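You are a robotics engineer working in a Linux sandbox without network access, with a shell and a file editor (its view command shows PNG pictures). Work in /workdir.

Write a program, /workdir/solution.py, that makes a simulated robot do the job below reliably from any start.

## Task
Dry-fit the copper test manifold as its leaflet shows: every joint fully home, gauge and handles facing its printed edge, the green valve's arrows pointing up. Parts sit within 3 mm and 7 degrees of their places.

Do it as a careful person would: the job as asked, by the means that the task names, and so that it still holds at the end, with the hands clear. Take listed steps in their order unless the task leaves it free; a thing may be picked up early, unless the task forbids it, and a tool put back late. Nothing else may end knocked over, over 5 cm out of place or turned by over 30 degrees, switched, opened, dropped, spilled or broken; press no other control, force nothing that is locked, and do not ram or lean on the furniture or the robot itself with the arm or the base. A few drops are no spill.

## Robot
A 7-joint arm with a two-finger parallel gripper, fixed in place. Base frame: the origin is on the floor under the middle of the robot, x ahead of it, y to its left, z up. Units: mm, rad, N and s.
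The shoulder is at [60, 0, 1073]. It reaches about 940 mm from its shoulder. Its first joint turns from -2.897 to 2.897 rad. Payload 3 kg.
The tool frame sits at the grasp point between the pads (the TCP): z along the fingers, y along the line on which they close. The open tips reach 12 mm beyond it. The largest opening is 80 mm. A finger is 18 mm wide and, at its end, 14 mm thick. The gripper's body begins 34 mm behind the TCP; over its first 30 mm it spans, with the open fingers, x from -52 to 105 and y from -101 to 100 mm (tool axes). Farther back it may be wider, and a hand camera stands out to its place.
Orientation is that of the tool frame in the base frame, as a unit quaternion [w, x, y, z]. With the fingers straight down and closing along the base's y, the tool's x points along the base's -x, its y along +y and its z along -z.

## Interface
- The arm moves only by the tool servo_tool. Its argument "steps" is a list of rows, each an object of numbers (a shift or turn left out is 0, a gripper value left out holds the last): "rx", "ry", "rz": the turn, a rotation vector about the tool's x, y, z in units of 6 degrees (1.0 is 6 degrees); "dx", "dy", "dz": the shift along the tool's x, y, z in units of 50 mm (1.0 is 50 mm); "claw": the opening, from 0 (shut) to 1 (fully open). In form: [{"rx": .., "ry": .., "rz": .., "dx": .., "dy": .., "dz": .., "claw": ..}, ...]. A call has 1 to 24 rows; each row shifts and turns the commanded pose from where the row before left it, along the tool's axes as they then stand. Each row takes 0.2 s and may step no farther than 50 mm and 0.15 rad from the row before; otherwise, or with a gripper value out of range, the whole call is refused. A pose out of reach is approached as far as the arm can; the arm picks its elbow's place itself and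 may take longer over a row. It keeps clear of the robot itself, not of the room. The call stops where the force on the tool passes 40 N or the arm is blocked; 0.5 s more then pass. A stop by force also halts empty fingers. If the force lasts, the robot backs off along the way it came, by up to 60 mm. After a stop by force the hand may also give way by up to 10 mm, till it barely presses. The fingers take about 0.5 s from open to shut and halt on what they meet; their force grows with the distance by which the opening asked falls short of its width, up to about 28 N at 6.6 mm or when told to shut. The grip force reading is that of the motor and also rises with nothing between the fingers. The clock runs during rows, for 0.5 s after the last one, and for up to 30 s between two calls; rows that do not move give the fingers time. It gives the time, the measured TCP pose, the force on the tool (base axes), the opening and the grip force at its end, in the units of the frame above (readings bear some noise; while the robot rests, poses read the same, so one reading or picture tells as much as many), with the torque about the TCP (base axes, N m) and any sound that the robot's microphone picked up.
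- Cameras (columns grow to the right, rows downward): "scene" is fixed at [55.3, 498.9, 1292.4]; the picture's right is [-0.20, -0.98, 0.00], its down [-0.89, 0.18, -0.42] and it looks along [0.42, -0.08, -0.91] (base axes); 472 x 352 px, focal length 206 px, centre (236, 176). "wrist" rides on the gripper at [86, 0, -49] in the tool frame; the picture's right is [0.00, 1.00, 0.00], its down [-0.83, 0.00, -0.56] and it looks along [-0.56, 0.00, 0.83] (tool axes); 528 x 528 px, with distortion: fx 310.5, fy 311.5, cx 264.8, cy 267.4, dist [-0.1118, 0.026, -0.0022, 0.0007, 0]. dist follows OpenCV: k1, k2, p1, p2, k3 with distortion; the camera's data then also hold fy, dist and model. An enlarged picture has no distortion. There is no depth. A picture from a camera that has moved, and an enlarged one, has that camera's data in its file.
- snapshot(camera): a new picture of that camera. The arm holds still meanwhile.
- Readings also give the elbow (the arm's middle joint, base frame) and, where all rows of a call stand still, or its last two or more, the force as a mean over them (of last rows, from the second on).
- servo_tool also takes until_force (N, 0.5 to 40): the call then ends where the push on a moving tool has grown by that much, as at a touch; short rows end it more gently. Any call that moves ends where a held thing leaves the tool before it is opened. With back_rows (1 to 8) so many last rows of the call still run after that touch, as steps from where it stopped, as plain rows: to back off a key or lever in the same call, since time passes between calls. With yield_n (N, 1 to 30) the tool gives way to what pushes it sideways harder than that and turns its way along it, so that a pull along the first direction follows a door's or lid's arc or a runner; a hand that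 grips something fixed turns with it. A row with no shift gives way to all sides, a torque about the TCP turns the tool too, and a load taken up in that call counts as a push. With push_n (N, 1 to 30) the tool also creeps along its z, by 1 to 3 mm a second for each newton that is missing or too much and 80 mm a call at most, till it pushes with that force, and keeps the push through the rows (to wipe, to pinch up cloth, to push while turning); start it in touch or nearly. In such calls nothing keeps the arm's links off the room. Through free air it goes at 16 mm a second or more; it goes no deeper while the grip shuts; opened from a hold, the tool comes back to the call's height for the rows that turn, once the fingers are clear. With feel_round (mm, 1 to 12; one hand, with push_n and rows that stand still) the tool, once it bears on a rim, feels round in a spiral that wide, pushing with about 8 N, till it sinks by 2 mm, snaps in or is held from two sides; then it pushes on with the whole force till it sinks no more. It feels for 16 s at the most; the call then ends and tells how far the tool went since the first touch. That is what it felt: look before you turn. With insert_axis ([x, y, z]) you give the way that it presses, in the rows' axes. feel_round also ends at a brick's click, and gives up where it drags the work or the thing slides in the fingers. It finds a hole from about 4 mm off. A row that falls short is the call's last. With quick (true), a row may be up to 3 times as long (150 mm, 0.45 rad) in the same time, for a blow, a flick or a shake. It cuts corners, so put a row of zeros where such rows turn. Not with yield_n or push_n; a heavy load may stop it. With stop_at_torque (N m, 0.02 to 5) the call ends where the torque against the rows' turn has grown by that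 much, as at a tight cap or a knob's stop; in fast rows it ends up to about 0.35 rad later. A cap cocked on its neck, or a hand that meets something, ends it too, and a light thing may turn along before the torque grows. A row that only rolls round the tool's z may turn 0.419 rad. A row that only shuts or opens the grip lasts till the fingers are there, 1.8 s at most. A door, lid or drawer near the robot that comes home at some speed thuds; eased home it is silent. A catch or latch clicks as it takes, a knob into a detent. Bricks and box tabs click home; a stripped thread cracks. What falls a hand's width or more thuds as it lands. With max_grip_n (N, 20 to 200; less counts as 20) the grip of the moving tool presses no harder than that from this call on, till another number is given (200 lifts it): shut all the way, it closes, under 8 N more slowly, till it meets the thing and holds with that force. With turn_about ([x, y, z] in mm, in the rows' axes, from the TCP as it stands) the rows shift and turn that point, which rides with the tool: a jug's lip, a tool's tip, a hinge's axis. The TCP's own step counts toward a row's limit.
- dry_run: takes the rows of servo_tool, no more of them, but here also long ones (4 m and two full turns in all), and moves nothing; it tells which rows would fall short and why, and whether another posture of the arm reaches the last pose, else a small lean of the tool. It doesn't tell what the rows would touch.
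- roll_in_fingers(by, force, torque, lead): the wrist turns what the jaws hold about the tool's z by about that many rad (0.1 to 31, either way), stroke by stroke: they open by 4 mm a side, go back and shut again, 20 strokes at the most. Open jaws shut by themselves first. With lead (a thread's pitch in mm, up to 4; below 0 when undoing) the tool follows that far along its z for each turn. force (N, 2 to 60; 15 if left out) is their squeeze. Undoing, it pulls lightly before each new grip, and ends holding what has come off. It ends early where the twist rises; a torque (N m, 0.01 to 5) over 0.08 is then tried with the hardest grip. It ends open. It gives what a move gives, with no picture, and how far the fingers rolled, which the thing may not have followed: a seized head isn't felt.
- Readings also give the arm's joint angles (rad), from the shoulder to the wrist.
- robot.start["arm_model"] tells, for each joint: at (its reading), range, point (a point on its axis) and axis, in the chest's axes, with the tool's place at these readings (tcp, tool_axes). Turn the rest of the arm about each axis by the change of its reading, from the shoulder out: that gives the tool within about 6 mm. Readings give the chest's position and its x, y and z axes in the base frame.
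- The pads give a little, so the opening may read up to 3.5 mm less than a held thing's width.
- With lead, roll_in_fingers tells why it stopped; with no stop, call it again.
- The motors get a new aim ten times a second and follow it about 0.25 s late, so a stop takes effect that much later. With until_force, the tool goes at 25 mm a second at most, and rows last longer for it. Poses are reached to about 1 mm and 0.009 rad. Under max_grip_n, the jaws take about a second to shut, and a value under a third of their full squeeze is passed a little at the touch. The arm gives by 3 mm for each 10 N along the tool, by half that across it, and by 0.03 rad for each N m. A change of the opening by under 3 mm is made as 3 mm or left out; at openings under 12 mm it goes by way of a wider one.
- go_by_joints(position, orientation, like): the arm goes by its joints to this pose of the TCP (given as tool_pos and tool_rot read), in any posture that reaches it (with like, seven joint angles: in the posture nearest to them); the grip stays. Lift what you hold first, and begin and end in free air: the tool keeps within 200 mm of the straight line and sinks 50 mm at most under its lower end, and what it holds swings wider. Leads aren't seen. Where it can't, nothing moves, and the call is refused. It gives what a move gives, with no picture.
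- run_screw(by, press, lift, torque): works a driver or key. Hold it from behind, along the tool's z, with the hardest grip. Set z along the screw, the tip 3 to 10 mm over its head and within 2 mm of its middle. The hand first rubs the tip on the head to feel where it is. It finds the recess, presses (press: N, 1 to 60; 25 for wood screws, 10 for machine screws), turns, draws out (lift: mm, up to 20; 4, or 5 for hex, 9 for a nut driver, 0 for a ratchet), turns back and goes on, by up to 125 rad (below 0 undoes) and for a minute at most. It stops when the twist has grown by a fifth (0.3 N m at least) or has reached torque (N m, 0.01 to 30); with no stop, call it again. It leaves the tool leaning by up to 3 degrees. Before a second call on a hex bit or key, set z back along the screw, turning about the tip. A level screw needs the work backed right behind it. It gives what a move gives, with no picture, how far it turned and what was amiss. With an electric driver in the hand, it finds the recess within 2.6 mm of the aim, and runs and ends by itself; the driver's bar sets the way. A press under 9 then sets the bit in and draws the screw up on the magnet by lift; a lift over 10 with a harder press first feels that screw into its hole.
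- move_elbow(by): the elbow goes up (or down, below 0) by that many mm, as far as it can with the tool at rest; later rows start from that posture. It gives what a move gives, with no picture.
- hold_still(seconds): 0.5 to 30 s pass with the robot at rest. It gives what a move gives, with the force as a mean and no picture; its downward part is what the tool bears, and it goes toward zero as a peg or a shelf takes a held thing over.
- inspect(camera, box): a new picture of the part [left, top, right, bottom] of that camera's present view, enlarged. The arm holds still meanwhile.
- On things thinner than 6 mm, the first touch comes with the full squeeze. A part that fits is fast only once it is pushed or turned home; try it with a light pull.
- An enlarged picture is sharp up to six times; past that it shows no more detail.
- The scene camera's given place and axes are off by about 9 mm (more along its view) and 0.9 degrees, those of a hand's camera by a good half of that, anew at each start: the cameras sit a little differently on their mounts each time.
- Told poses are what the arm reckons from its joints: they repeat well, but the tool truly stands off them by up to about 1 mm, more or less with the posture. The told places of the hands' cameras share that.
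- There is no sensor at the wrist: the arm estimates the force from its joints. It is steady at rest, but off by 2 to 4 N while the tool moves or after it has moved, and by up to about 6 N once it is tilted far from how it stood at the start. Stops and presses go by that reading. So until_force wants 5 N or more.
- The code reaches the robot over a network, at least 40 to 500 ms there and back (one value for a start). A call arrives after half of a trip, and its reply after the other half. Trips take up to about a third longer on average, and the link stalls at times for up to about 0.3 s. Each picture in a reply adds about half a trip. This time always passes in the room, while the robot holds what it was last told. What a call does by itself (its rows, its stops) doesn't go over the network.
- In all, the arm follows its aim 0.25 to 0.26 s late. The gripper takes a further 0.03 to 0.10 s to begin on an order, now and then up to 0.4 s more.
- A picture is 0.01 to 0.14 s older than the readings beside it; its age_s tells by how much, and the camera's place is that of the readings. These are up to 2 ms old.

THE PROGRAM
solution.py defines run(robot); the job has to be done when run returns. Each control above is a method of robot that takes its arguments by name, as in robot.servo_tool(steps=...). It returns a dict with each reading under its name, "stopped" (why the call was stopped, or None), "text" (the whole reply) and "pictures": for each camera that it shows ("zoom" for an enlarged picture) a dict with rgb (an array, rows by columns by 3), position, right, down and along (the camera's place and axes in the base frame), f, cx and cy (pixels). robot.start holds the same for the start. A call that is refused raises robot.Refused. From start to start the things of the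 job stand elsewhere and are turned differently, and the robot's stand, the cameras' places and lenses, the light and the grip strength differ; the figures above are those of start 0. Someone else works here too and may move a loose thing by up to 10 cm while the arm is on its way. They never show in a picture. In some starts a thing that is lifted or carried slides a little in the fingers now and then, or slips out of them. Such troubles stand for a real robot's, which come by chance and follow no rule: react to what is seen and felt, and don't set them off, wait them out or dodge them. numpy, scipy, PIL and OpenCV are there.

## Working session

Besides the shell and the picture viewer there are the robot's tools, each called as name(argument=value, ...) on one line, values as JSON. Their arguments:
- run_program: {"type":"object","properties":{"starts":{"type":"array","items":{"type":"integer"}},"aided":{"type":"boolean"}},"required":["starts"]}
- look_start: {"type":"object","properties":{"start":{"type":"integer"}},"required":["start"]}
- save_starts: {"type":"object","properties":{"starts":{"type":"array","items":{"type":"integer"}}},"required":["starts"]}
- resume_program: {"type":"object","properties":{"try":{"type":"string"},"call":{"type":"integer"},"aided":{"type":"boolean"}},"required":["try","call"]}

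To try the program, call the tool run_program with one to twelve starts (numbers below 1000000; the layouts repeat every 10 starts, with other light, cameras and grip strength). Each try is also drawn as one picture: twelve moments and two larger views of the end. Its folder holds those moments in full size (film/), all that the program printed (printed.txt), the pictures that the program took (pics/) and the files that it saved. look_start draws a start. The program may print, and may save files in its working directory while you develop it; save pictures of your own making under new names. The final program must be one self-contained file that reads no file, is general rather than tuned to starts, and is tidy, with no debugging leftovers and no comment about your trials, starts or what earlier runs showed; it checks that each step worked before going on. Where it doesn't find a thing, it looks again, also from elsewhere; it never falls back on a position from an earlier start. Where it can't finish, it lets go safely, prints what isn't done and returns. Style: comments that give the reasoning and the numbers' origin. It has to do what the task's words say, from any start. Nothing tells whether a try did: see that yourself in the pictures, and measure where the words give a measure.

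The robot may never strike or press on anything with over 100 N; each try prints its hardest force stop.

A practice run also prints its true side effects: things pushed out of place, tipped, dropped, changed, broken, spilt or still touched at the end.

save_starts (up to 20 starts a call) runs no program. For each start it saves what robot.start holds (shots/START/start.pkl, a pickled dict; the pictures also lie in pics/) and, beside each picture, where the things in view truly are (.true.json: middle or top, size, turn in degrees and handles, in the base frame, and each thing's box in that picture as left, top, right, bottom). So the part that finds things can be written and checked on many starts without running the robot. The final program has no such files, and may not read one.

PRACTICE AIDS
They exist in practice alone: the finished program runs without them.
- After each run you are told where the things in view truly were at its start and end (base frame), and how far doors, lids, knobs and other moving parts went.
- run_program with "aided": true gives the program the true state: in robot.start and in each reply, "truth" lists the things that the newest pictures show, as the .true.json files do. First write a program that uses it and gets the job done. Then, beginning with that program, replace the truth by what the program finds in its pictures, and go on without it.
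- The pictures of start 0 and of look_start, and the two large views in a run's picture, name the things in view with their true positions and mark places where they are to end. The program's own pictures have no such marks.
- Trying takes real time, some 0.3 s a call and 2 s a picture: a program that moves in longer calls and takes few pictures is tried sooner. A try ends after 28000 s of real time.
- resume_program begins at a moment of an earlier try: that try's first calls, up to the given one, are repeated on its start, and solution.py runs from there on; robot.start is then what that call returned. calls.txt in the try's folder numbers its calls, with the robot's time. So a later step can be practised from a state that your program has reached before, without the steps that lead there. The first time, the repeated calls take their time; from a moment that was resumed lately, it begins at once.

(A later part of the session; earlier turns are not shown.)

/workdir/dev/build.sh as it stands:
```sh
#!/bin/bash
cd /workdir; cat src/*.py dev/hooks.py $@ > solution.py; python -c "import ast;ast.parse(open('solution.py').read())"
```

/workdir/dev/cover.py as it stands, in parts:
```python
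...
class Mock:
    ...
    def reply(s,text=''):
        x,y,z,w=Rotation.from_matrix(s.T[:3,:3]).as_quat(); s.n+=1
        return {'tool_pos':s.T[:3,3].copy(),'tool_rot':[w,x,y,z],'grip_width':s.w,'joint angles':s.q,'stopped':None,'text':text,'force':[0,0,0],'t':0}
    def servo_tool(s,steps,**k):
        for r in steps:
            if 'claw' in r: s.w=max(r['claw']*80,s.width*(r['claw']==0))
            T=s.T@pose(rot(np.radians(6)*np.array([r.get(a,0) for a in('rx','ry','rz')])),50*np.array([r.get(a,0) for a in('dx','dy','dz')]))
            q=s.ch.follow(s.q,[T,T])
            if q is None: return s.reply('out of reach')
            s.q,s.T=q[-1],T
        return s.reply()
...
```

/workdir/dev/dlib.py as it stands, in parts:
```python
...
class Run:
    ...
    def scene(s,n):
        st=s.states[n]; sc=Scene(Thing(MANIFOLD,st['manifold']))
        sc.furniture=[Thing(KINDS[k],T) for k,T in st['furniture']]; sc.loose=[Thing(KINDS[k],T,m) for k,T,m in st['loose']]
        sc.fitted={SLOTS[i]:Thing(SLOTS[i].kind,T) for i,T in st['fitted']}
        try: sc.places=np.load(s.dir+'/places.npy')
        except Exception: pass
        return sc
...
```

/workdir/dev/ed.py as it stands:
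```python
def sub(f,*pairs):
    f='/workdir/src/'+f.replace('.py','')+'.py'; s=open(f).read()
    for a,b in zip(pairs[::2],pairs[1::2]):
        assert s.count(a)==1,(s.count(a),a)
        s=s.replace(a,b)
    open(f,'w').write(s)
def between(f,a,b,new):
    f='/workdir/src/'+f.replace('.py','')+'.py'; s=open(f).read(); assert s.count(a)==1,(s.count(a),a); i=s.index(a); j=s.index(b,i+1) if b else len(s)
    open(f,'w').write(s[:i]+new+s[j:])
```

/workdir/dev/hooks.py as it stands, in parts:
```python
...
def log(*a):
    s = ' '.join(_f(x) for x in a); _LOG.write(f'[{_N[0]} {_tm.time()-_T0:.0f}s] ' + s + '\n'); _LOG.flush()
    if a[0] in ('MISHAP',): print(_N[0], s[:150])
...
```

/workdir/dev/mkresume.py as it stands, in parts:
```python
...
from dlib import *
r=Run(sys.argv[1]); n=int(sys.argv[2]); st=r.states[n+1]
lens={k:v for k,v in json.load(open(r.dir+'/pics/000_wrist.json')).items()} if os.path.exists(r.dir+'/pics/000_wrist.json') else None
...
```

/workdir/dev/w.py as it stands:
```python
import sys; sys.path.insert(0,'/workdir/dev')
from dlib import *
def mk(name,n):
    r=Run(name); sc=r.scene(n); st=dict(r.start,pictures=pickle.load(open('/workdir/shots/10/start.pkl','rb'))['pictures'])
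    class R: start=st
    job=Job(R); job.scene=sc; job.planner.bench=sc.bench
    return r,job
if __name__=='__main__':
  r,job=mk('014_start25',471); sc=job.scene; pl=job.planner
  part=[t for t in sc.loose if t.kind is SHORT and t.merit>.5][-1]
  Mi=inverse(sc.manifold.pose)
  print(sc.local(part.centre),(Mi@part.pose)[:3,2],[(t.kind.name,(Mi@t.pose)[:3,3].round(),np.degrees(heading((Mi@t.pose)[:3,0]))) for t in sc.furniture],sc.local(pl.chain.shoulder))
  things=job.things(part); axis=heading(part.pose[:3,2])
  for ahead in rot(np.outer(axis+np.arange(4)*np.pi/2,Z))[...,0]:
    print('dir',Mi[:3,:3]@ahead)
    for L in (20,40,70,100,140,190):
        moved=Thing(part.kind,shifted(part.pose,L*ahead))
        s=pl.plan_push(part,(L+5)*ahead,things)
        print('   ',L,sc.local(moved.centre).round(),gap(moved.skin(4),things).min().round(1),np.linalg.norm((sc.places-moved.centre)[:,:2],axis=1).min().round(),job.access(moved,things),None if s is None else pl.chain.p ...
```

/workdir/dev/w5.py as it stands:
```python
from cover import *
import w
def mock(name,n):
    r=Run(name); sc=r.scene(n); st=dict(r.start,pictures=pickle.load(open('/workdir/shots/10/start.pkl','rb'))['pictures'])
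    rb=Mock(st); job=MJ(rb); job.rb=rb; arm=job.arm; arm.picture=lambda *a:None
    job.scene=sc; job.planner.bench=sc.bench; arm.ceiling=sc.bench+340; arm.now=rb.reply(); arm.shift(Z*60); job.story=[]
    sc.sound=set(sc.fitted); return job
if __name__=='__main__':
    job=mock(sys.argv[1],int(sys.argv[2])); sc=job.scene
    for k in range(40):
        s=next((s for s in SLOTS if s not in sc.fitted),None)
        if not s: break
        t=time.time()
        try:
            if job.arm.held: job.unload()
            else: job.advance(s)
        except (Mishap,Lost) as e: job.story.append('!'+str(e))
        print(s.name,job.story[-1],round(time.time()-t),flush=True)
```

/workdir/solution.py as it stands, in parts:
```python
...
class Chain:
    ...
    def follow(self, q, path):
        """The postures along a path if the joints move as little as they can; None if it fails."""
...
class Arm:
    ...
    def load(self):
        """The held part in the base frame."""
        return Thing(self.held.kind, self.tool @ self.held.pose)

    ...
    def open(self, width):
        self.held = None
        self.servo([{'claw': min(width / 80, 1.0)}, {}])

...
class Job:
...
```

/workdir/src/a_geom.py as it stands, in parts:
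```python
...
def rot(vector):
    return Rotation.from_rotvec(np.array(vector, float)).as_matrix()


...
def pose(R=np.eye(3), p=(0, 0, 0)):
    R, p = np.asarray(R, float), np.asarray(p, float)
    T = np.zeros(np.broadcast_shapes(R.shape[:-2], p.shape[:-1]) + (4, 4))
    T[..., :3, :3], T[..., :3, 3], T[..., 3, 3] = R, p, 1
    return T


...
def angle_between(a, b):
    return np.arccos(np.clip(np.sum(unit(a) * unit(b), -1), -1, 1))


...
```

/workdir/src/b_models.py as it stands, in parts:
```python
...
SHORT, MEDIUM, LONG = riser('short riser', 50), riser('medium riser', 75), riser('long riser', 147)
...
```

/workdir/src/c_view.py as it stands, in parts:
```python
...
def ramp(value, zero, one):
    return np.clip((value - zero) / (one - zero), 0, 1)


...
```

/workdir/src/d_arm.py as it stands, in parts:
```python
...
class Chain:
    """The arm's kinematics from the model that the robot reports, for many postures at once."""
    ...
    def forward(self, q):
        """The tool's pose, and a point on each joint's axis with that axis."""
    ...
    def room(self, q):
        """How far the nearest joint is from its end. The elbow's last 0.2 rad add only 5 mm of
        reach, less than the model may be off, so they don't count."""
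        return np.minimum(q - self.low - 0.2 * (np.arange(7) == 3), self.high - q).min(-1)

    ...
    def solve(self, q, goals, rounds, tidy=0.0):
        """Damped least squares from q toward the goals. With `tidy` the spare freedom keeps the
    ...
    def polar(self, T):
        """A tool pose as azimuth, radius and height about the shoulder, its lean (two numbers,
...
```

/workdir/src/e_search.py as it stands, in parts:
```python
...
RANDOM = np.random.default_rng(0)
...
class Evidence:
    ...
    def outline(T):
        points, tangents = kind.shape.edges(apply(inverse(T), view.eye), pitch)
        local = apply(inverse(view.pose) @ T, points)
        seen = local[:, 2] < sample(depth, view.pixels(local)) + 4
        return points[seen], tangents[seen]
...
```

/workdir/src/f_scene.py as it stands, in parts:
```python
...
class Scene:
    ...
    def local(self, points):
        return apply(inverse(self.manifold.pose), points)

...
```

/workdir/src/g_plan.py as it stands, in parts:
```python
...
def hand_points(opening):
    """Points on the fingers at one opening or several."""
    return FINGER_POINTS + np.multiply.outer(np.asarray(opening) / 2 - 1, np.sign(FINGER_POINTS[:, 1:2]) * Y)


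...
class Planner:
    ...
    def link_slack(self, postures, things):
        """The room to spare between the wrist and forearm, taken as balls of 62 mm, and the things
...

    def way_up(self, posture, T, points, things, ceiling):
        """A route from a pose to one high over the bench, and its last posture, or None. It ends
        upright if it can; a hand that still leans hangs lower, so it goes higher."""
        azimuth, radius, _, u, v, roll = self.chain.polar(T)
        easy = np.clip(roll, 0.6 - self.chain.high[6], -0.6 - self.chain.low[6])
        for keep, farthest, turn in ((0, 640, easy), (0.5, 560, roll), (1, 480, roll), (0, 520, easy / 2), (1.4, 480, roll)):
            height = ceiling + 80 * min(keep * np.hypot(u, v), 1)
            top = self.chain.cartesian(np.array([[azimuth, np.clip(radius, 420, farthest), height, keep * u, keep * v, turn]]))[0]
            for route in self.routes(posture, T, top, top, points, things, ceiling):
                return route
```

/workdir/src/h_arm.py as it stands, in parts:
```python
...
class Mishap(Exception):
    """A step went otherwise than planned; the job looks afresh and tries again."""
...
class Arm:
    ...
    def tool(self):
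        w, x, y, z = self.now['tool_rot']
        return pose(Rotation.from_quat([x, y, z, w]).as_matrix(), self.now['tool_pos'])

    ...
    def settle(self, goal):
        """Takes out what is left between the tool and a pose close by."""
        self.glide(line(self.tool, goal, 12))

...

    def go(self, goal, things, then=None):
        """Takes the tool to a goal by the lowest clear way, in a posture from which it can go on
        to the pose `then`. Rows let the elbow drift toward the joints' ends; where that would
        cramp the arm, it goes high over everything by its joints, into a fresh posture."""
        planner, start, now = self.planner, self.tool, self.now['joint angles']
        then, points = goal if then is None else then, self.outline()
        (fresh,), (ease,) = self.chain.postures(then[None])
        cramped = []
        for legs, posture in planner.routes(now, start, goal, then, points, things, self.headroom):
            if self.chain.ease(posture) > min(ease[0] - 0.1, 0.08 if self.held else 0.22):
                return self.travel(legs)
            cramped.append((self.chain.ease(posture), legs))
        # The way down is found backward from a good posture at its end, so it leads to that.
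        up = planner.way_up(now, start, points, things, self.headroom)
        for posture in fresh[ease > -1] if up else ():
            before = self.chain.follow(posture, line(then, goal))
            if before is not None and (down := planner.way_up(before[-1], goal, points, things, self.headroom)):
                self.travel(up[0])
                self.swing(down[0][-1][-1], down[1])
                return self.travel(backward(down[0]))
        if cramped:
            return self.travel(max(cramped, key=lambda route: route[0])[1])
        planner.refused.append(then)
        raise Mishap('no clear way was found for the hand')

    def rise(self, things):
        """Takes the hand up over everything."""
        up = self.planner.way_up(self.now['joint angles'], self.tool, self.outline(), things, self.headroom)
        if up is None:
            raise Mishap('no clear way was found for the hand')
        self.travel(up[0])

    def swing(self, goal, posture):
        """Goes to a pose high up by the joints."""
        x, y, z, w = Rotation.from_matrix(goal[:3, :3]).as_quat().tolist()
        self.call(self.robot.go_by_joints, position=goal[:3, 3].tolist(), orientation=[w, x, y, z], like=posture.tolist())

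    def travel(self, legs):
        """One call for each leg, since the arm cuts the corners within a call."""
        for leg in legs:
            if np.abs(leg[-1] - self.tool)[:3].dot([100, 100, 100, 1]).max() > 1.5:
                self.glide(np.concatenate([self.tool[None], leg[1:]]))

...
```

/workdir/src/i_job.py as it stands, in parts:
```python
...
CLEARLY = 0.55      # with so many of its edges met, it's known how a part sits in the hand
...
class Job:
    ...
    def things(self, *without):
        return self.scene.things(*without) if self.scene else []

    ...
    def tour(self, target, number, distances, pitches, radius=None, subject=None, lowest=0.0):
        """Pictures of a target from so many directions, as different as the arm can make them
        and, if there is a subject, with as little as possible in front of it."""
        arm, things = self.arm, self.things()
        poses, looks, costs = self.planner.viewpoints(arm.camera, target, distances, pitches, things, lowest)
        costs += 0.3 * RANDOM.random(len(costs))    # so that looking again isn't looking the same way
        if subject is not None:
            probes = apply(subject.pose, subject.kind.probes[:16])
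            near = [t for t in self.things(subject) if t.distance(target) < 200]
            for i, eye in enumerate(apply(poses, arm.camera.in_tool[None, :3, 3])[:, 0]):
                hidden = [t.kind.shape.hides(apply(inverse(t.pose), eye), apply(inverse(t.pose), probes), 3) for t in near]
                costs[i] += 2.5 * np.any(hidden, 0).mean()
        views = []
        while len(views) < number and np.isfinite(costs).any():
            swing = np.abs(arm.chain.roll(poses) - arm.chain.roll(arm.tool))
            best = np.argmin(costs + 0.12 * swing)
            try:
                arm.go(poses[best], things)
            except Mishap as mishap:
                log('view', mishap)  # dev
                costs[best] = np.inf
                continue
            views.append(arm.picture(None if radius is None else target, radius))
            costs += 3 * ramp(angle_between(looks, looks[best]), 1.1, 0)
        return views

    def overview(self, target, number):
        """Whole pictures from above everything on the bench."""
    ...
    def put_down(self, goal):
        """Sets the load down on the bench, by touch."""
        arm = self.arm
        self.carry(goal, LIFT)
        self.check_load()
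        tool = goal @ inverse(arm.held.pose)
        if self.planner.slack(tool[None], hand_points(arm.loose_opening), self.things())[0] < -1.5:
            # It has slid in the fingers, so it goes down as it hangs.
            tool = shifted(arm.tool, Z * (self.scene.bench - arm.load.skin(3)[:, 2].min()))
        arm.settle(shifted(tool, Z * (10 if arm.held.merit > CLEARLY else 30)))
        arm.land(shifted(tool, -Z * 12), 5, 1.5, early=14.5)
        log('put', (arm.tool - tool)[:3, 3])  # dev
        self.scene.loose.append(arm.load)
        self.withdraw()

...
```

```bash
cd /workdir; grep -E "^\[16[3-8] " runs/018_start25/log.txt | grep -v "no clear" | head -12 | cut -c1-200; cat src/d_arm.py; cd dev; cat > w6.py <<'E'
from w import *
r=Run('018_start25'); ch=Chain(r.start)
for n in range(160,169):
    st=r.states[n]; q=np.array(st['q']); print(n,r.calls[n] if hasattr(r,'calls') else '', q.round(2), ch.polar(st['tool']).round(2), ch.room(q[None]).round(2), st['opening'])
print(ch.low,ch.high)
E
python w6.py
```

```text
[164 407s] load [-1.87  0.12 -0.33] [ 0.67 17.06 -0.1 ] 0.70 0.89
[164 407s]     T:[ 1.4 -3.  -1. ] yaw - tilt 17/17
[166 409s] put [0.36 0.53 0.61]
[168 410s]   reply None 
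[168 410s] MISHAP the arm fell short of a pose
[168 410s] ===== the long riser over socket 4 1406.40
[168 415s] examine short riser [ 51. 154.   8.] ()
[168 429s] search_near ()
[168 429s] MISHAP the short riser is not where it was seen
[168 429s] ===== the long riser over socket 4 1406.40
[168 443s] examine long riser [-480.  -60.   74.] ()
[168 448s] search_near ()


# ----------------------------------------------------------------------------- arm

def downward(look, lean=0.0):
    """Fingers down with the camera looking toward the heading `look`; `lean` swings the
    fingertips that way."""
    return rot(Z * look) @ rot(-Y * lean) @ np.diag([-1.0, 1.0, -1.0])


class Chain:
    """The arm's kinematics from the model that the robot reports, for many postures at once."""

    def __init__(self, start):
        model = start['arm_model']
        chest = pose(np.array(start['chest axes']).T, start['chest position'])
        self.at = np.array(model['at'])
        self.low, self.high = np.array(model['range']).T
        self.low[3] = max(self.low[3], 0.5)     # the controller never straightens the elbow further
        self.points = apply(chest, model['point'])
        self.axes = unit(np.array(model['axis']) @ chest[:3, :3].T)
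        self.tool = chest @ pose(Rotation.from_matrix(np.array(model['tool_axes']).T).as_matrix(),
                                 model['tcp'])
        self.shoulder = self.points[0]
        self.bones = np.linalg.norm(self.points[[0, 5]] - self.points[3], axis=1)
        self.wrist = apply(inverse(self.tool), self.points[5])

    def forward(self, q):
        """The tool's pose, and a point on each joint's axis with that axis."""
        T, points, axes = np.tile(np.eye(4), (len(q), 1, 1)), [], []
        for point, axis, turn in zip(self.points, self.axes, (q - self.at).T):
            points.append(T[:, :3, :3] @ point + T[:, :3, 3])
            axes.append(T[:, :3, :3] @ axis)
            R = rot(np.outer(turn, axis))
            T = T @ pose(R, point - R @ point)
        return T @ self.tool, np.stack(points, 1), np.stack(axes, 1)

    def room(self, q):
        """How far the nearest joint is from its end. The elbow's last 0.2 rad add only 5 mm of
        reach, less than the model may be off, so they don't count."""
        return np.minimum(q - self.low - 0.2 * (np.arange(7) == 3), self.high - q).min(-1)

    def most_room(self, places, fingers):
        """The elbow's room at best, with the TCP at these places and the fingers in these directions.
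        The wrist may be anywhere on a circle round the hand."""
        offset = places + self.wrist[2] * fingers - self.shoulder
        along = np.sum(offset * fingers, -1)
        aside = np.sqrt(np.maximum(np.sum(offset ** 2, -1) - along ** 2, 0)) - np.hypot(*self.wrist[:2])
        bend = np.arccos(np.clip((along ** 2 + aside ** 2 - self.bones @ self.bones) / (2 * self.bones.prod()), -1, 1))
        return bend - 0.23      # the arm is straight at 0.47

    def solve(self, q, goals, rounds, tidy=0.0):
        """Damped least squares from q toward the goals. With `tidy` the spare freedom keeps the
        elbow up and the joints off their ends. Gives the postures and what is left over (mm,
        a turn counting as its arc at 300 mm)."""
        for i in range(rounds + 1):
            T, points, axes = self.forward(q)
            miss = np.hstack([goals[:, :3, 3] - T[:, :3, 3],
                              300 * rotvec(goals[:, :3, :3] @ np.swapaxes(T[:, :3, :3], 1, 2))])
            left = np.linalg.norm(miss, axis=1)
            if i == rounds:
                return q, left
            Jt = np.concatenate([np.cross(axes, T[:, None, :3, 3] - points), 300 * axes], 2)
            J = np.swapaxes(Jt, 1, 2)
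            undo = Jt @ np.linalg.inv(J @ Jt + np.eye(6) * (25 + 0.02 * left[:, None, None] ** 2))
            wish = np.maximum(self.low + 0.6 - q, 0) - np.maximum(q - self.high + 0.6, 0)
            wish[:, 2] -= 0.4 * q[:, 2]
            wish *= tidy * (i < rounds - 3)
            step = wish + (undo @ (miss[..., None] - J @ wish[..., None]))[..., 0]
            q = np.clip(q + step / np.maximum(np.abs(step).max(1, keepdims=True) / 0.5, 1), self.low, self.high)

    def ease(self, q):
        """A posture's room up to 0.5, less something for an elbow far to the side, and for a wrist
        that is turned over or bent back past straight: from there the fingers can't be set upright."""
        elbow = np.abs(q[..., 2])
        wrist = np.maximum(np.abs(q[..., 4]) - 1.7, 0) + np.maximum(0.1 - q[..., 5], 0)
        return np.minimum(self.room(q), 0.5) - 0.04 * elbow - 0.3 * np.maximum(elbow - 0.9, 0) - 0.8 * wrist

    def postures(self, goals):
        """Three elbow-up postures for each tool pose, the easiest first, and their ease, which
        is -1 where the pose is out of reach."""
        q = np.tile([0, 0.3, 0, 2.0, 0, 0.8, 0], (len(goals), 3, 1))
        q[..., 0] = heading((goals[:, :3, 3] - 200 * goals[:, :3, 2] - self.shoulder).T)[:, None]
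        q[..., 4] = 0, 1.2, -1.2
        q[..., 6] = np.clip(-self.roll(goals)[:, None] - 0.7 * q[..., 4], self.low[6], self.high[6])
        q, left = self.solve(q.reshape(-1, 7), goals.repeat(3, 0), 22, tidy=0.6)
        ease = np.where((left < 1) & (self.room(q) > 0.08), self.ease(q), -1)
        order = np.argsort(-ease.reshape(-1, 3), 1) + 3 * np.arange(len(goals))[:, None]
        return q[order], ease[order]

    def polar(self, T):
        """A tool pose as azimuth, radius and height about the shoulder, its lean (two numbers,
        along and across the radius) and its roll. The roll is wrapped opposite the middle of the
        last joint's range, so that going straight between such numbers never winds the wrist up."""
        offset = T[..., :3, 3] - self.shoulder
        azimuth = np.arctan2(offset[..., 1], offset[..., 0])
        R = rot(-azimuth[..., None] * Z) @ T[..., :3, :3]
        lean = unit(np.cross(-Z, R[..., 2])) * angle_between(-Z, R[..., 2])[..., None]
        upright = rot(-lean) @ R
        middle = -(self.low[6] + self.high[6]) / 2
        roll = middle + wrap(np.arctan2(-upright[..., 1, 0], -upright[..., 0, 0]) - middle)
        return np.stack([azimuth, np.hypot(offset[..., 0], offset[..., 1]), T[..., 2, 3],
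                         lean[..., 0], lean[..., 1], roll], -1)

    def roll(self, T):
        return self.polar(T)[..., 5]

    def cartesian(self, numbers):
        azimuth, radius, height, u, v, roll = numbers.T
        R = (rot(np.outer(azimuth, Z)) @ rot(np.column_stack([u, v, 0 * u])) @ rot(np.outer(roll, Z))
             @ downward(0))
        return pose(R, np.column_stack([self.shoulder[0] + radius * np.cos(azimuth),
                                        self.shoulder[1] + radius * np.sin(azimuth), height]))

    def arc(self, a, b, pitch=25.0):
        """Poses from a to b, going round the robot rather than past it."""
        a, b = self.polar(a), self.polar(b)
        span = np.abs(b - a) * [max(a[1], b[1]), 1, 1, 200, 200, 200]
        n = int(np.ceil(max(np.linalg.norm(span[:3]), np.linalg.norm(span[3:]), 1) / pitch))
        return self.cartesian(a + np.outer(np.linspace(0, 1, n + 1), b - a))

    def follow(self, q, path):
        """The postures along a path if the joints move as little as they can; None if it fails."""
        postures, q = [], np.array([q], float)
        for goal in path:
            q, left = self.solve(q, goal[None], 3)
            if left[0] > 3:
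                return None
            postures.append(q[0])
        return np.array(postures)


def line(a, b, pitch=25.0):
    """Poses along the straight way from a to b, a turn counting as its arc at 200 mm."""
    turn, shift = rotvec(b[:3, :3] @ a[:3, :3].T), b[:3, 3] - a[:3, 3]
    n = int(np.ceil(max(np.linalg.norm(shift), 200 * np.linalg.norm(turn), 1e-3) / pitch))
    s = np.linspace(0, 1, n + 1)
    return pose(rot(np.outer(s, turn)) @ a[:3, :3], a[:3, 3] + np.outer(s, shift))


def backward(legs):
    return [leg[::-1] for leg in legs[::-1]]


def rows_along(path):
    """servo_tool's rows from pose to pose: shifts in units of 50 mm, turns in units of 6 degrees.
    Steps are split so that none passes a row's limit of 0.15 rad."""
    path = np.concatenate([path[:1]] + [line(a, b, 29)[1:] for a, b in zip(path, path[1:])])
    steps = inverse(path[:-1]) @ path[1:]
    values = np.hstack([steps[:, :3, 3] / 50, rotvec(steps[:, :3, :3]) / np.radians(6)])
    return [dict(zip(('dx', 'dy', 'dz', 'rx', 'ry', 'rz'), map(float, row))) for row in values]
160 ('servo_tool', {}) [ 0.44  0.83  1.18  1.8  -0.86  1.13 -1.18] [  1.42 637.4  943.5   -0.01  -0.     1.69] [0.9] 19.2
161 ('servo_tool', {}) [ 0.94  1.11  1.3   1.5  -1.08  1.37 -2.62] [  1.81 694.25 942.8    0.     0.01   3.14] [0.62] 19.2
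162 ('servo_tool', {}) [ 0.99  1.13  1.3   1.48 -1.09  1.38 -2.75] [  1.84 698.69 942.6    0.     0.01   3.26] [0.6] 19.2
163 ('servo_tool', {}) [ 1.12  1.32  1.13  1.34 -1.2   1.22 -2.77] [  1.84 725.76 807.2    0.     0.     3.27] [0.41] 19.2
164 ('inspect', {'camera': 'wrist', 'box': [134, 293, 369, 528]}) [ 1.13  1.32  1.13  1.32 -1.2   1.23 -2.77] [  1.84 726.46 805.7    0.     0.01   3.26] [0.4] 19.2
165 ('servo_tool', {}) [ 1.13  1.32  1.13  1.32 -1.2   1.23 -2.77] [  1.84 726.46 805.7    0.     0.01   3.26] [0.4] 19.2
166 ('servo_tool', {'until_force': 5}) [ 1.46  1.48  1.05  0.76 -1.07  1.6  -2.98] [  1.84 727.21 769.9   -0.04   0.3    3.26] [0.06] 19.2
167 ('servo_tool', {}) [ 1.48  1.5   1.04  0.72 -1.07  1.59 -2.99] [  1.84 727.9  760.1   -0.04   0.3    3.26] [0.02] 19.2
168 ('servo_tool', {}) [ 1.48  1.5   1.04  0.72 -1.07  1.59 -2.99] [  1.84 727.9  760.2   -0.04   0.3    3.26] [0.02] 32.2
[-2.86 -1.73 -2.86  0.5  -2.86 -0.58 -3.65] [2.86 1.73 2.86 3.04 2.86 3.12 2.08]
```

```bash
cd /workdir/dev; cat > e1.py <<'E'
from ed import *
sub('g_plan','''    def way_up(self, posture''','''    def wriggle(self, posture, T, points, things):
        """A pose close by that is higher and leaves more room to the hand and the joints, or None."""
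        steps = RANDOM.uniform(-1, 1, (400, 6)) * (np.arange(400) > 0)[:, None]     # the first stays put
        poses = pose(rot(0.07 * steps[:, 3:]) @ T[:3, :3], T[:3, 3] + 9 * steps[:, :3])
        postures, left = self.chain.solve(np.tile(posture, (400, 1)), poses, 4)
        slack = np.minimum(self.slack(poses, points, things), self.link_slack(postures, things))
        gains = poses[:, 2, 3] + 2 * np.minimum(slack, 15) + 300 * np.minimum(self.chain.room(postures), 0.4)
        best = np.argmax(np.where((left < 1) & (slack > min(slack[0] - 0.3, 1)), gains, -np.inf))
        return poses[best] if best else None

    def way_up(self, posture''')
sub('h_arm','''    def go(self, goal, things, then=None):''','''    def go(self, goal, things, then=None, may_rise=True):''',
'''        planner.refused.append(then)
        raise Mishap('no clear way was found for the hand')
''','''        if may_rise and not up:
            self.rise(things)
            return self.go(goal, things, then, may_rise=False)
        planner.refused.append(then)
        raise Mishap('no clear way was found for the hand')
''')
between('h_arm','    def rise(self','    def swing(','''    def rise(self, things):
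        """Takes the hand up over everything; out of a tight spot, it first goes in small steps."""
        for _ in range(20):
            here = self.now['joint angles'], self.tool, self.outline(), things
            if up := self.planner.way_up(*here, self.headroom):
                return self.travel(up[0])
            if (step := self.planner.wriggle(*here)) is not None:
                log('wriggle', (step - self.tool)[:3, 3])  # dev
                self.settle(step)
        raise Mishap('the hand is hemmed in')

''')
sub('i_job','''            costs += 3 * ramp(angle_between(looks, looks[best]), 1.1, 0)
''','''            costs += 3 * ramp(angle_between(looks, looks[best]), 1.1, 0)
        if subject is not None and not views:
            raise Mishap(f'the camera cannot get a look at the {subject.kind.name}')
''','''        if self.planner.slack(tool[None], hand_points(arm.loose_opening), self.things())[0] < -1.5:
            # It has slid in the fingers, so it goes down as it hangs.
''','''        if angle_between(tool[:3, 2], arm.tool[:3, 2]) > 0.12 and arm.held.merit > CLEARLY:
            raise Mishap(f'the {arm.held.kind.name} has swivelled in the fingers, so its place is chosen anew')
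        if self.planner.slack(tool[None], hand_points(arm.loose_opening), self.things())[0] < -1.5:
            # It has slid in the fingers, so it goes down as it hangs.
''')
E
python e1.py; cat > w6.py <<'E'
from w5 import *
r=Run('018_start25'); job=mock('018_start25',168); st=r.states[168]; rb=job.rb; arm=job.arm
rb.q=np.array(st['q']); rb.T=st['tool']; rb.w=32.2; arm.now=rb.reply(); arm.planner.refused=[]
dlib.log=print
print([(t.kind.name,job.scene.local(t.centre).round()) for t in job.scene.loose])
t=time.time(); arm.rise(job.things()); print(arm.chain.polar(arm.tool),time.time()-t)
E
python w6.py; grep -n "def in_hand" -A36 ../src/*.py | cut -d- -f3- | cut -c1-170
```

```text
[('gauge', array([304., 124.,  40.])), ('return bend', array([-460., -210.,   33.])), ('silencer', array([ 170., -220.,   25.])), ('short riser', array([  50., -151.,   25.])), ('check valve', array([ -90., -160.,   29.])), ('ball cock', array([ 150., -130.,   30.])), ('long riser', array([-480.,  -60.,   74.])), ('short riser', array([ 51., 154.,   8.])), ('hose tail', array([-570., -209.,   26.]))]
[   1.84  640.   1070.05   -0.     -0.      3.05] 0.057784318923950195
../src/f_scene.py:90:def in_hand(held, view, known):
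    """How a part really sits in the hand (a pose in the tool's frame). The pads hold it square to
    themselves, but it may have slid down between them, or swivelled. One picture tells little
    of depth, and a false swivel can make up for small errors of the model; so a changed pose
    has to be clearly better, by edges that were a whole millimetre off."""
    kind, tool, down = held.kind, view.tool, -view.tool[2, :3] * (X + Z)
    options = []

    def consider(start, handicap):
        found = polish(Thing(kind, start), [view], [], [1.2, 0.6, 1.5, 0.015, 0.025, 0.03], (2, 1, 0.5), tool, within=1)
        options.append((found.merit - handicap, found))

    for slide in (0, 3, 6, 10, 15):
        for swivel in (0, 0.12, -0.12, 0.3, -0.3):
            consider(tool @ pose(rot(Y * swivel), slide * down) @ held.pose,
                     0.03 * bool(slide or swivel) + 0.004 * slide + 0.2 * abs(swivel))
    if max(option[0] for option in options) < 0.75:
        # It may have swung far round; its colours tell roughly where to.
        sheet = Evidence(view.around(tool[:3, 3], 2 * kind.shape.reach + 15, 1.5), known)
        swivels, slides = RANDOM.uniform(-1.7, 1.7, (6000, 1)), RANDOM.normal(0, 5, (6000, 3))
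        guesses = tool @ pose(rot(Y * swivels), slides * (X + Z) + 2 * Z) @ pose(p=-2 * Z) @ held.pose
        for guess in guesses[np.argsort(-sheet.score(kind, guesses, 1.3))[:20]]:
            consider(guess, 0.1)
    _, best = max(options, key=lambda option: option[0])
    change = inverse(tool) @ best.pose @ inverse(held.pose)  # dev
    log('load', change[:3, 3], np.degrees(rotvec(change[:3, :3])), options[0][1].merit, best.merit)  # dev
    return Thing(kind, inverse(tool) @ best.pose, best.merit)


def on_joint(part, views, known):
    """How a fitted part really sits: it may stand high in its joint, or be turned any way."""
    kind = part.kind
    sheets = [Evidence(view.around(part.centre, kind.shape.reach * 1.6 + 10, 1.2), known) for view in views]
    turns = np.eye(3) if kind is BEND else any_heading(500)
    guesses = pose(turns @ part.pose[:3, :3], part.pose[:3, 3] + np.outer(RANDOM.uniform(-8, JOINT, 500), Z))
    found, _ = search(kind, sheets, guesses, free=[0.5, 0.5, 1, 0.2, 0.2, 1])
    options = [polish(Thing(kind, T), views, known, [2, 2, 3, 0.03, 0.03, 0.1], (2, 1.2, 0.6)) for T in (part.pose, found)]
```

```bash
cd /workdir/dev; cat > w6.py <<'E'
from w5 import *
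r=Run('018_start25'); dlib.log=print
for back in (10,20,30,40):
    job=mock('018_start25',168); st=r.states[168]; rb=job.rb; arm=job.arm
    T=st['tool']@pose(p=-back*Z); q,left=arm.chain.solve(np.array([st['q']]),T[None],20)
    rb.q=q[0]; rb.T=arm.chain.forward(q)[0][0]; rb.w=32.2; arm.now=rb.reply(); arm.planner.refused=[]
    t=time.time(); print(back,q,left)
    try: arm.rise(job.things())
    except Mishap as e: print(e)
    print(arm.chain.polar(arm.tool),time.time()-t)
E
python w6.py
```

```text
10 [[ 1.5   1.49  1.04  0.68 -1.07  1.61 -3.01]] [0.]
[   1.84  640.   1070.05    0.      0.      3.05] 0.05766940116882324
20 [[ 1.53  1.49  1.05  0.64 -1.06  1.63 -3.02]] [0.]
[   1.84  640.   1070.05    0.     -0.      3.05] 0.04921245574951172
30 [[ 1.56  1.5   1.04  0.57 -1.06  1.66 -3.05]] [0.]
[   1.84  640.   1070.05    0.      0.      3.05] 0.0458989143371582
40 [[ 1.62  1.5   0.99  0.5  -1.    1.69 -3.09]] [20.73]
[   1.86  640.   1070.05    0.     -0.      3.05] 0.06114768981933594
```

```bash
cd /workdir/runs/018_start25; ls . film | head -40; ls pics | tail -4; tail -3 printed.txt
```

```text
.:
calls.txt
film
film.png
log.txt
pics
places.npy
printed.txt
solution.py
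start.pkl
states.pkl
truth.pkl

film:
00_914s.png
01_964s.png
02_964s.png
03_1018s.png
04_1072s.png
05_1130s.png
06_1130s.png
07_1212s.png
08_1299s.png
09_1368s.png
10_1368s.png
11_1406s.png
675_zoom.json
675_zoom.png
686_zoom.json
686_zoom.png
Stopped, since no clear way was found for the hand.
Not done: the long riser over socket 4, the ball cock over socket 5, the wheel valve over socket 2, the check valve over socket 3, the short riser over socket 5, the hose tail over socket 2, the short riser over socket 3, the silencer over socket 5, the gauge over socket 1, the return bend over socket 3 and 4.
fitted 7 calls 168 real 584 cpu 418
```

```bash
cd /workdir; sed -i 's/st=r.states\[n+1\]/n=min(n,max(r.states)-1); st=r.states[n+1]/' dev/mkresume.py; python dev/mkresume.py 018_start25 168; cat >> solution.py <<'E'
def _build(job):
    arm=job.arm; print(arm.now['joint angles'], arm.tool.tolist(), arm.opening, arm.held)
    print('slack', job.planner.slack(arm.tool[None], arm.outline(), job.things()), job.planner.link_slack(np.array([arm.now['joint angles']]), job.things()))
    print('fk', arm.chain.solve(np.array([arm.now['joint angles']]), arm.tool[None], 3))
    print('up', job.planner.way_up(arm.now['joint angles'], arm.tool, arm.outline(), job.things(), arm.headroom) is not None)
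Job.build=_build
E
```

```text
(no output)
```

resume_program(try="018_start25", call=633)

```text
start 25: the program crashed; ended at 1406 s after 0 calls; force stops 0; side effects: none; picture: runs/019_start25/film.png
truly, at the start (base frame, mm): short copper riser middle [115.0, 431.0, 755.0], turned 151.0 degrees; blue ball cock middle [602.0, 275.0, 778.0], turned -134.0 degrees; short copper riser middle [388.0, 598.0, 755.0], turned 110.0 degrees; manifold gauge middle [720.0, 318.0, 770.0], turned 11.0 degrees; medium copper riser middle [274.0, 648.0, 785.0], turned -38.0 degrees; wheel valve middle [395.0, 295.0, 757.0], turned 106.0 degrees; hose tail middle [243.0, 795.0, 755.0], turned 21.0 degrees; medium copper riser middle [231.0, 682.0, 785.0], turned -38.0 degrees; check valve middle [484.0, 262.0, 759.0], turned 81.0 degrees; short copper riser middle [105.0, 702.0, 738.0], turned -129.0 degrees; return bend middle [355.0, 472.0, 782.0], turned -55.0 degrees; long copper riser middle [188.0, 716.0, 821.0], turned -38.0 degrees; short copper riser middle [257.0, 334.0, 755.0], turned 136.0 degrees; blue ball cock middle [296.0, 261.0, 760.0], turned 27.0 degrees; short copper riser middle [298.0, 394.0, 755.0], turned -158.0 degrees; air silencer middle [550.0, 314.0, 774.0], turned -137.0 degrees
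truly, at the end (base frame, mm): blue ball cock middle [304.0, 545.0, 834.0], turned -47.0 degrees; short copper riser middle [311.0, 551.0, 797.0], turned -176.0 degrees; manifold gauge middle [720.0, 318.0, 770.0], turned 11.0 degrees; medium copper riser middle [364.0, 499.0, 809.0], turned -64.0 degrees; wheel valve middle [345.0, 624.0, 752.0], turned 20.0 degrees; hose tail middle [-133.0, 697.0, 755.0], turned 54.0 degrees; medium copper riser middle [417.0, 445.0, 809.0], turned -84.0 degrees; check valve middle [241.0, 396.0, 759.0], turned -1.0 degrees; return bend middle [-56.0, 621.0, 763.0], turned 45.0 degrees; long copper riser middle [36.0, 741.0, 803.0], turned 6.0 degrees; short copper riser middle [347.0, 302.0, 755.0], turned 115.0 degrees; blue ball cock middle [431.0, 247.0, 760.0], turned -90.0 degrees; short copper riser middle [523.0, 339.0, 797.0], turned -129.0 degrees; air silencer middle [382.0, 169.0, 755.0], turned 36.0 degrees; pegged parts board middle [-148.0, 898.0, 745.0], turned -45.0 degrees; pipe board middle [172.0, 608.0, 747.0], turned -38.0 degrees
Traceback (most recent call last):
  File "solution.py", line 2578, in run
    def run(robot): _run(_R(robot))
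                         ~~^^^^^^^
  File "solution.py", line 2568, in __init__
    def __init__(s,robot): s._r=robot; s.Refused=robot.Refused; _lens['rgb']=np.zeros((528,528,3),np.uint8); s.start=dict(_start,pictures=dict(wrist=_lens)); s.now=robot.start
                                                                ~~~~~^^^^^^^
TypeError: 'NoneType' object does not support item assignment
```

```bash
cd /workdir; python - <<'E'
s=open('dev/mkresume.py').read()
a=s.index('lens={'); b=s.index('\n',a)
s=s[:a]+"import glob; lens=json.load(open(sorted(glob.glob('/workdir/runs/*_'+sys.argv[1].split('_')[1]+'/pics/000_wrist.json'))[0]))"+s[b:]
open('dev/mkresume.py','w').write(s)
E
ls runs/018_start25/pics | head -3; ls runs/014_start25/pics | head -3; python dev/mkresume.py 018_start25 168; cat >> solution.py <<'E'
def _build(job):
    arm=job.arm; print(arm.now['joint angles'], arm.tool.tolist(), arm.opening, arm.held)
    print('slack', job.planner.slack(arm.tool[None], arm.outline(), job.things()), job.planner.link_slack(np.array([arm.now['joint angles']]), job.things()))
    print('fk', arm.chain.solve(np.array([arm.now['joint angles']]), arm.tool[None], 3))
    print('up', job.planner.way_up(arm.now['joint angles'], arm.tool, arm.outline(), job.things(), arm.headroom) is not None)
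Job.build=_build
E
```

```text
517_zoom.json
517_zoom.png
522_zoom.json
000_scene.json
000_scene.png
000_wrist.json
```

resume_program(try="018_start25", call=633)

```text
start 25: the program ran to its end; ended at 1410 s after 1 calls; force stops 0; side effects: none; picture: runs/020_start25/film.png
truly, at the start (base frame, mm): short copper riser middle [115.0, 431.0, 755.0], turned 151.0 degrees; blue ball cock middle [602.0, 275.0, 778.0], turned -134.0 degrees; short copper riser middle [388.0, 598.0, 755.0], turned 110.0 degrees; manifold gauge middle [720.0, 318.0, 770.0], turned 11.0 degrees; medium copper riser middle [274.0, 648.0, 785.0], turned -38.0 degrees; wheel valve middle [395.0, 295.0, 757.0], turned 106.0 degrees; hose tail middle [243.0, 795.0, 755.0], turned 21.0 degrees; medium copper riser middle [231.0, 682.0, 785.0], turned -38.0 degrees; check valve middle [484.0, 262.0, 759.0], turned 81.0 degrees; short copper riser middle [105.0, 702.0, 738.0], turned -129.0 degrees; return bend middle [355.0, 472.0, 782.0], turned -55.0 degrees; long copper riser middle [188.0, 716.0, 821.0], turned -38.0 degrees; short copper riser middle [257.0, 334.0, 755.0], turned 136.0 degrees; blue ball cock middle [296.0, 261.0, 760.0], turned 27.0 degrees; short copper riser middle [298.0, 394.0, 755.0], turned -158.0 degrees; air silencer middle [550.0, 314.0, 774.0], turned -137.0 degrees
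truly, at the end (base frame, mm): blue ball cock middle [304.0, 545.0, 834.0], turned -47.0 degrees; manifold gauge middle [720.0, 318.0, 770.0], turned 11.0 degrees; wheel valve middle [345.0, 624.0, 752.0], turned 20.0 degrees; hose tail middle [-133.0, 697.0, 755.0], turned 54.0 degrees; check valve middle [241.0, 396.0, 759.0], turned -1.0 degrees; return bend middle [-56.0, 621.0, 763.0], turned 45.0 degrees; long copper riser middle [36.0, 741.0, 803.0], turned 6.0 degrees; short copper riser middle [347.0, 302.0, 755.0], turned 115.0 degrees; blue ball cock middle [431.0, 247.0, 760.0], turned -90.0 degrees; air silencer middle [382.0, 169.0, 755.0], turned 36.0 degrees; pegged parts board middle [-148.0, 898.0, 745.0], turned -45.0 degrees; pipe board middle [172.0, 608.0, 747.0], turned -38.0 degrees
[1.635, 1.489, 0.963, 0.45, -0.976, 1.695, -3.096] [[-0.36333967908621145, 0.9237229838903198, 0.12132652897982689, -140.1], [0.8844166440032635, 0.38292085939624676, -0.26679358172423173, 713.2], [-0.2929018221376122, 0.010366507222959925, -0.9560863235694059, 806.5], [0.0, 0.0, 0.0, 1.0]] 32.2 None
slack [18.42] [224.87]
fk (array([[ 1.61,  1.48,  0.97,  0.5 , -0.98,  1.68, -3.08]]), array([2.43]))
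up True
Not done: the long riser over socket 4, the ball cock over socket 5, the check valve over socket 3, the short riser over socket 5, the hose tail over socket 2, the short riser over socket 3, the silencer over socket 5, the gauge over socket 1, the return bend over socket 3 and 4.
fitted 7 calls 1 real 1 cpu 1
```

```bash
cd /workdir/dev; cat > w6.py <<'E'
from w5 import *
r=Run('018_start25'); dlib.log=print
q0=np.array([1.635, 1.489, 0.963, 0.45, -0.976, 1.695, -3.096]); T=np.array([[-0.36333967908621145, 0.9237229838903198, 0.12132652897982689, -140.1], [0.8844166440032635, 0.38292085939624676, -0.26679358172423173, 713.2], [-0.2929018221376122, 0.010366507222959925, -0.9560863235694059, 806.5], [0.0, 0.0, 0.0, 1.0]])
for k in range(2):
    job=mock('018_start25',168); rb=job.rb; arm=job.arm
    rb.q=q0; rb.T=T; rb.w=32.2; arm.now=rb.reply(); arm.planner.refused=[]
    print(arm.planner.way_up(q0,T,arm.outline(),job.things(),arm.headroom) is not None, arm.chain.solve(q0[None],T[None],3)[1], (arm.planner.wriggle(q0,T,arm.outline(),job.things())-T)[:3,3])
    part=[t for t in job.scene.loose if t.lies and t.kind is SHORT][0]
    if k: arm.planner.way_up=(lambda f:lambda q,*a: None if q[3]<0.7 else f(q,*a))(arm.planner.way_up)
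    print(len(job.tour(part.centre, 2, (240, 320), (38, 52, 70), 100, part)))
E
python w6.py 2>&1 | uniq -c | tail -20
```

```text
      1 True [2.43] [ 6.67 -2.7   7.78]
      1 2
      1 True [2.43] [-1.08 -8.65  3.94]
      1 2
```

```bash
cd /workdir/dev; sed -i 's/^    if k: arm.planner.way_up.*/    if k: rb.T=shifted(T,3*unit(T[:3,3]-arm.chain.shoulder)); arm.now=rb.reply()/' w6.py; python - <<'E'
s=open('/workdir/dev/cover.py').read()
s=s.replace("q=s.ch.follow(s.q,[T,T])\n            if q is None: return s.reply('out of reach')","q,left=s.ch.solve(s.q[None],T[None],8)\n            if left[0]>3: return s.reply('out of reach')")
open('/workdir/dev/cover.py','w').write(s)
E
python w6.py 2>&1 | uniq -c | tail -20; cat > mkfinal.py <<'E'
# builds the final solution.py: the sources without the lines that end in "# dev"
import glob,re
s=''.join(open(f).read() for f in sorted(glob.glob('/workdir/src/*.py')))
s='\n'.join(l for l in s.split('\n') if not l.rstrip().endswith('# dev'))
assert '# dev' not in s
compile(s,'solution.py','exec'); open('/workdir/solution.py','w').write(s); print(len(s.split('\n')),'lines')
E
grep -n "# dev" ../src/*.py | grep -v -E "^\S+\s+log\(" | cut -c1-200; head -30 ../src/a_geom.py
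```

```text
      1 True [2.43] [ 6.67 -2.7   7.78]
      1 2
      1 True [2.43] [-1.08 -8.65  3.94]
      1 wriggle [ 3.67 -8.87  2.58]
      1 2
../src/f_scene.py:114:    change = inverse(tool) @ best.pose @ inverse(held.pose)  # dev
../src/f_scene.py:264:        thing.note = [(t.kind.name[:5], round(s), round(t.merit, 2)) for s, t in zip(scores, things)], round(seen, 1), round(right / max(seen, .8), 2)  # dev
../src/h_arm.py:50:        trace(self, arguments)  # dev
../src/i_job.py:87:        report(self)  # dev
../src/i_job.py:593:    finish(job)  # dev
from collections import Counter, namedtuple
from functools import lru_cache

import cv2
import numpy as np
from scipy import ndimage
from scipy.spatial import cKDTree
from scipy.spatial.transform import Rotation

# ----------------------------------------------------------------------------- geometry
# A pose is a 4 x 4 matrix; lengths are in mm and angles in rad.

X, Y, Z = np.eye(3)
CUBE = np.array([[x, y, z] for x in (-1, 1) for y in (-1, 1) for z in (-1, 1)], float)


def unit(v):
    v = np.asarray(v, float)
    return v / np.maximum(np.linalg.norm(v, axis=-1, keepdims=True), 1e-12)


def rot(vector):
    return Rotation.from_rotvec(np.array(vector, float)).as_matrix()


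def rotvec(R):
    return Rotation.from_matrix(R).as_rotvec()


def pose(R=np.eye(3), p=(0, 0, 0)):
```

```bash
cd /workdir; bash dev/build.sh; cp -r src dev/bak/src_021
```

```text
(no output)
```

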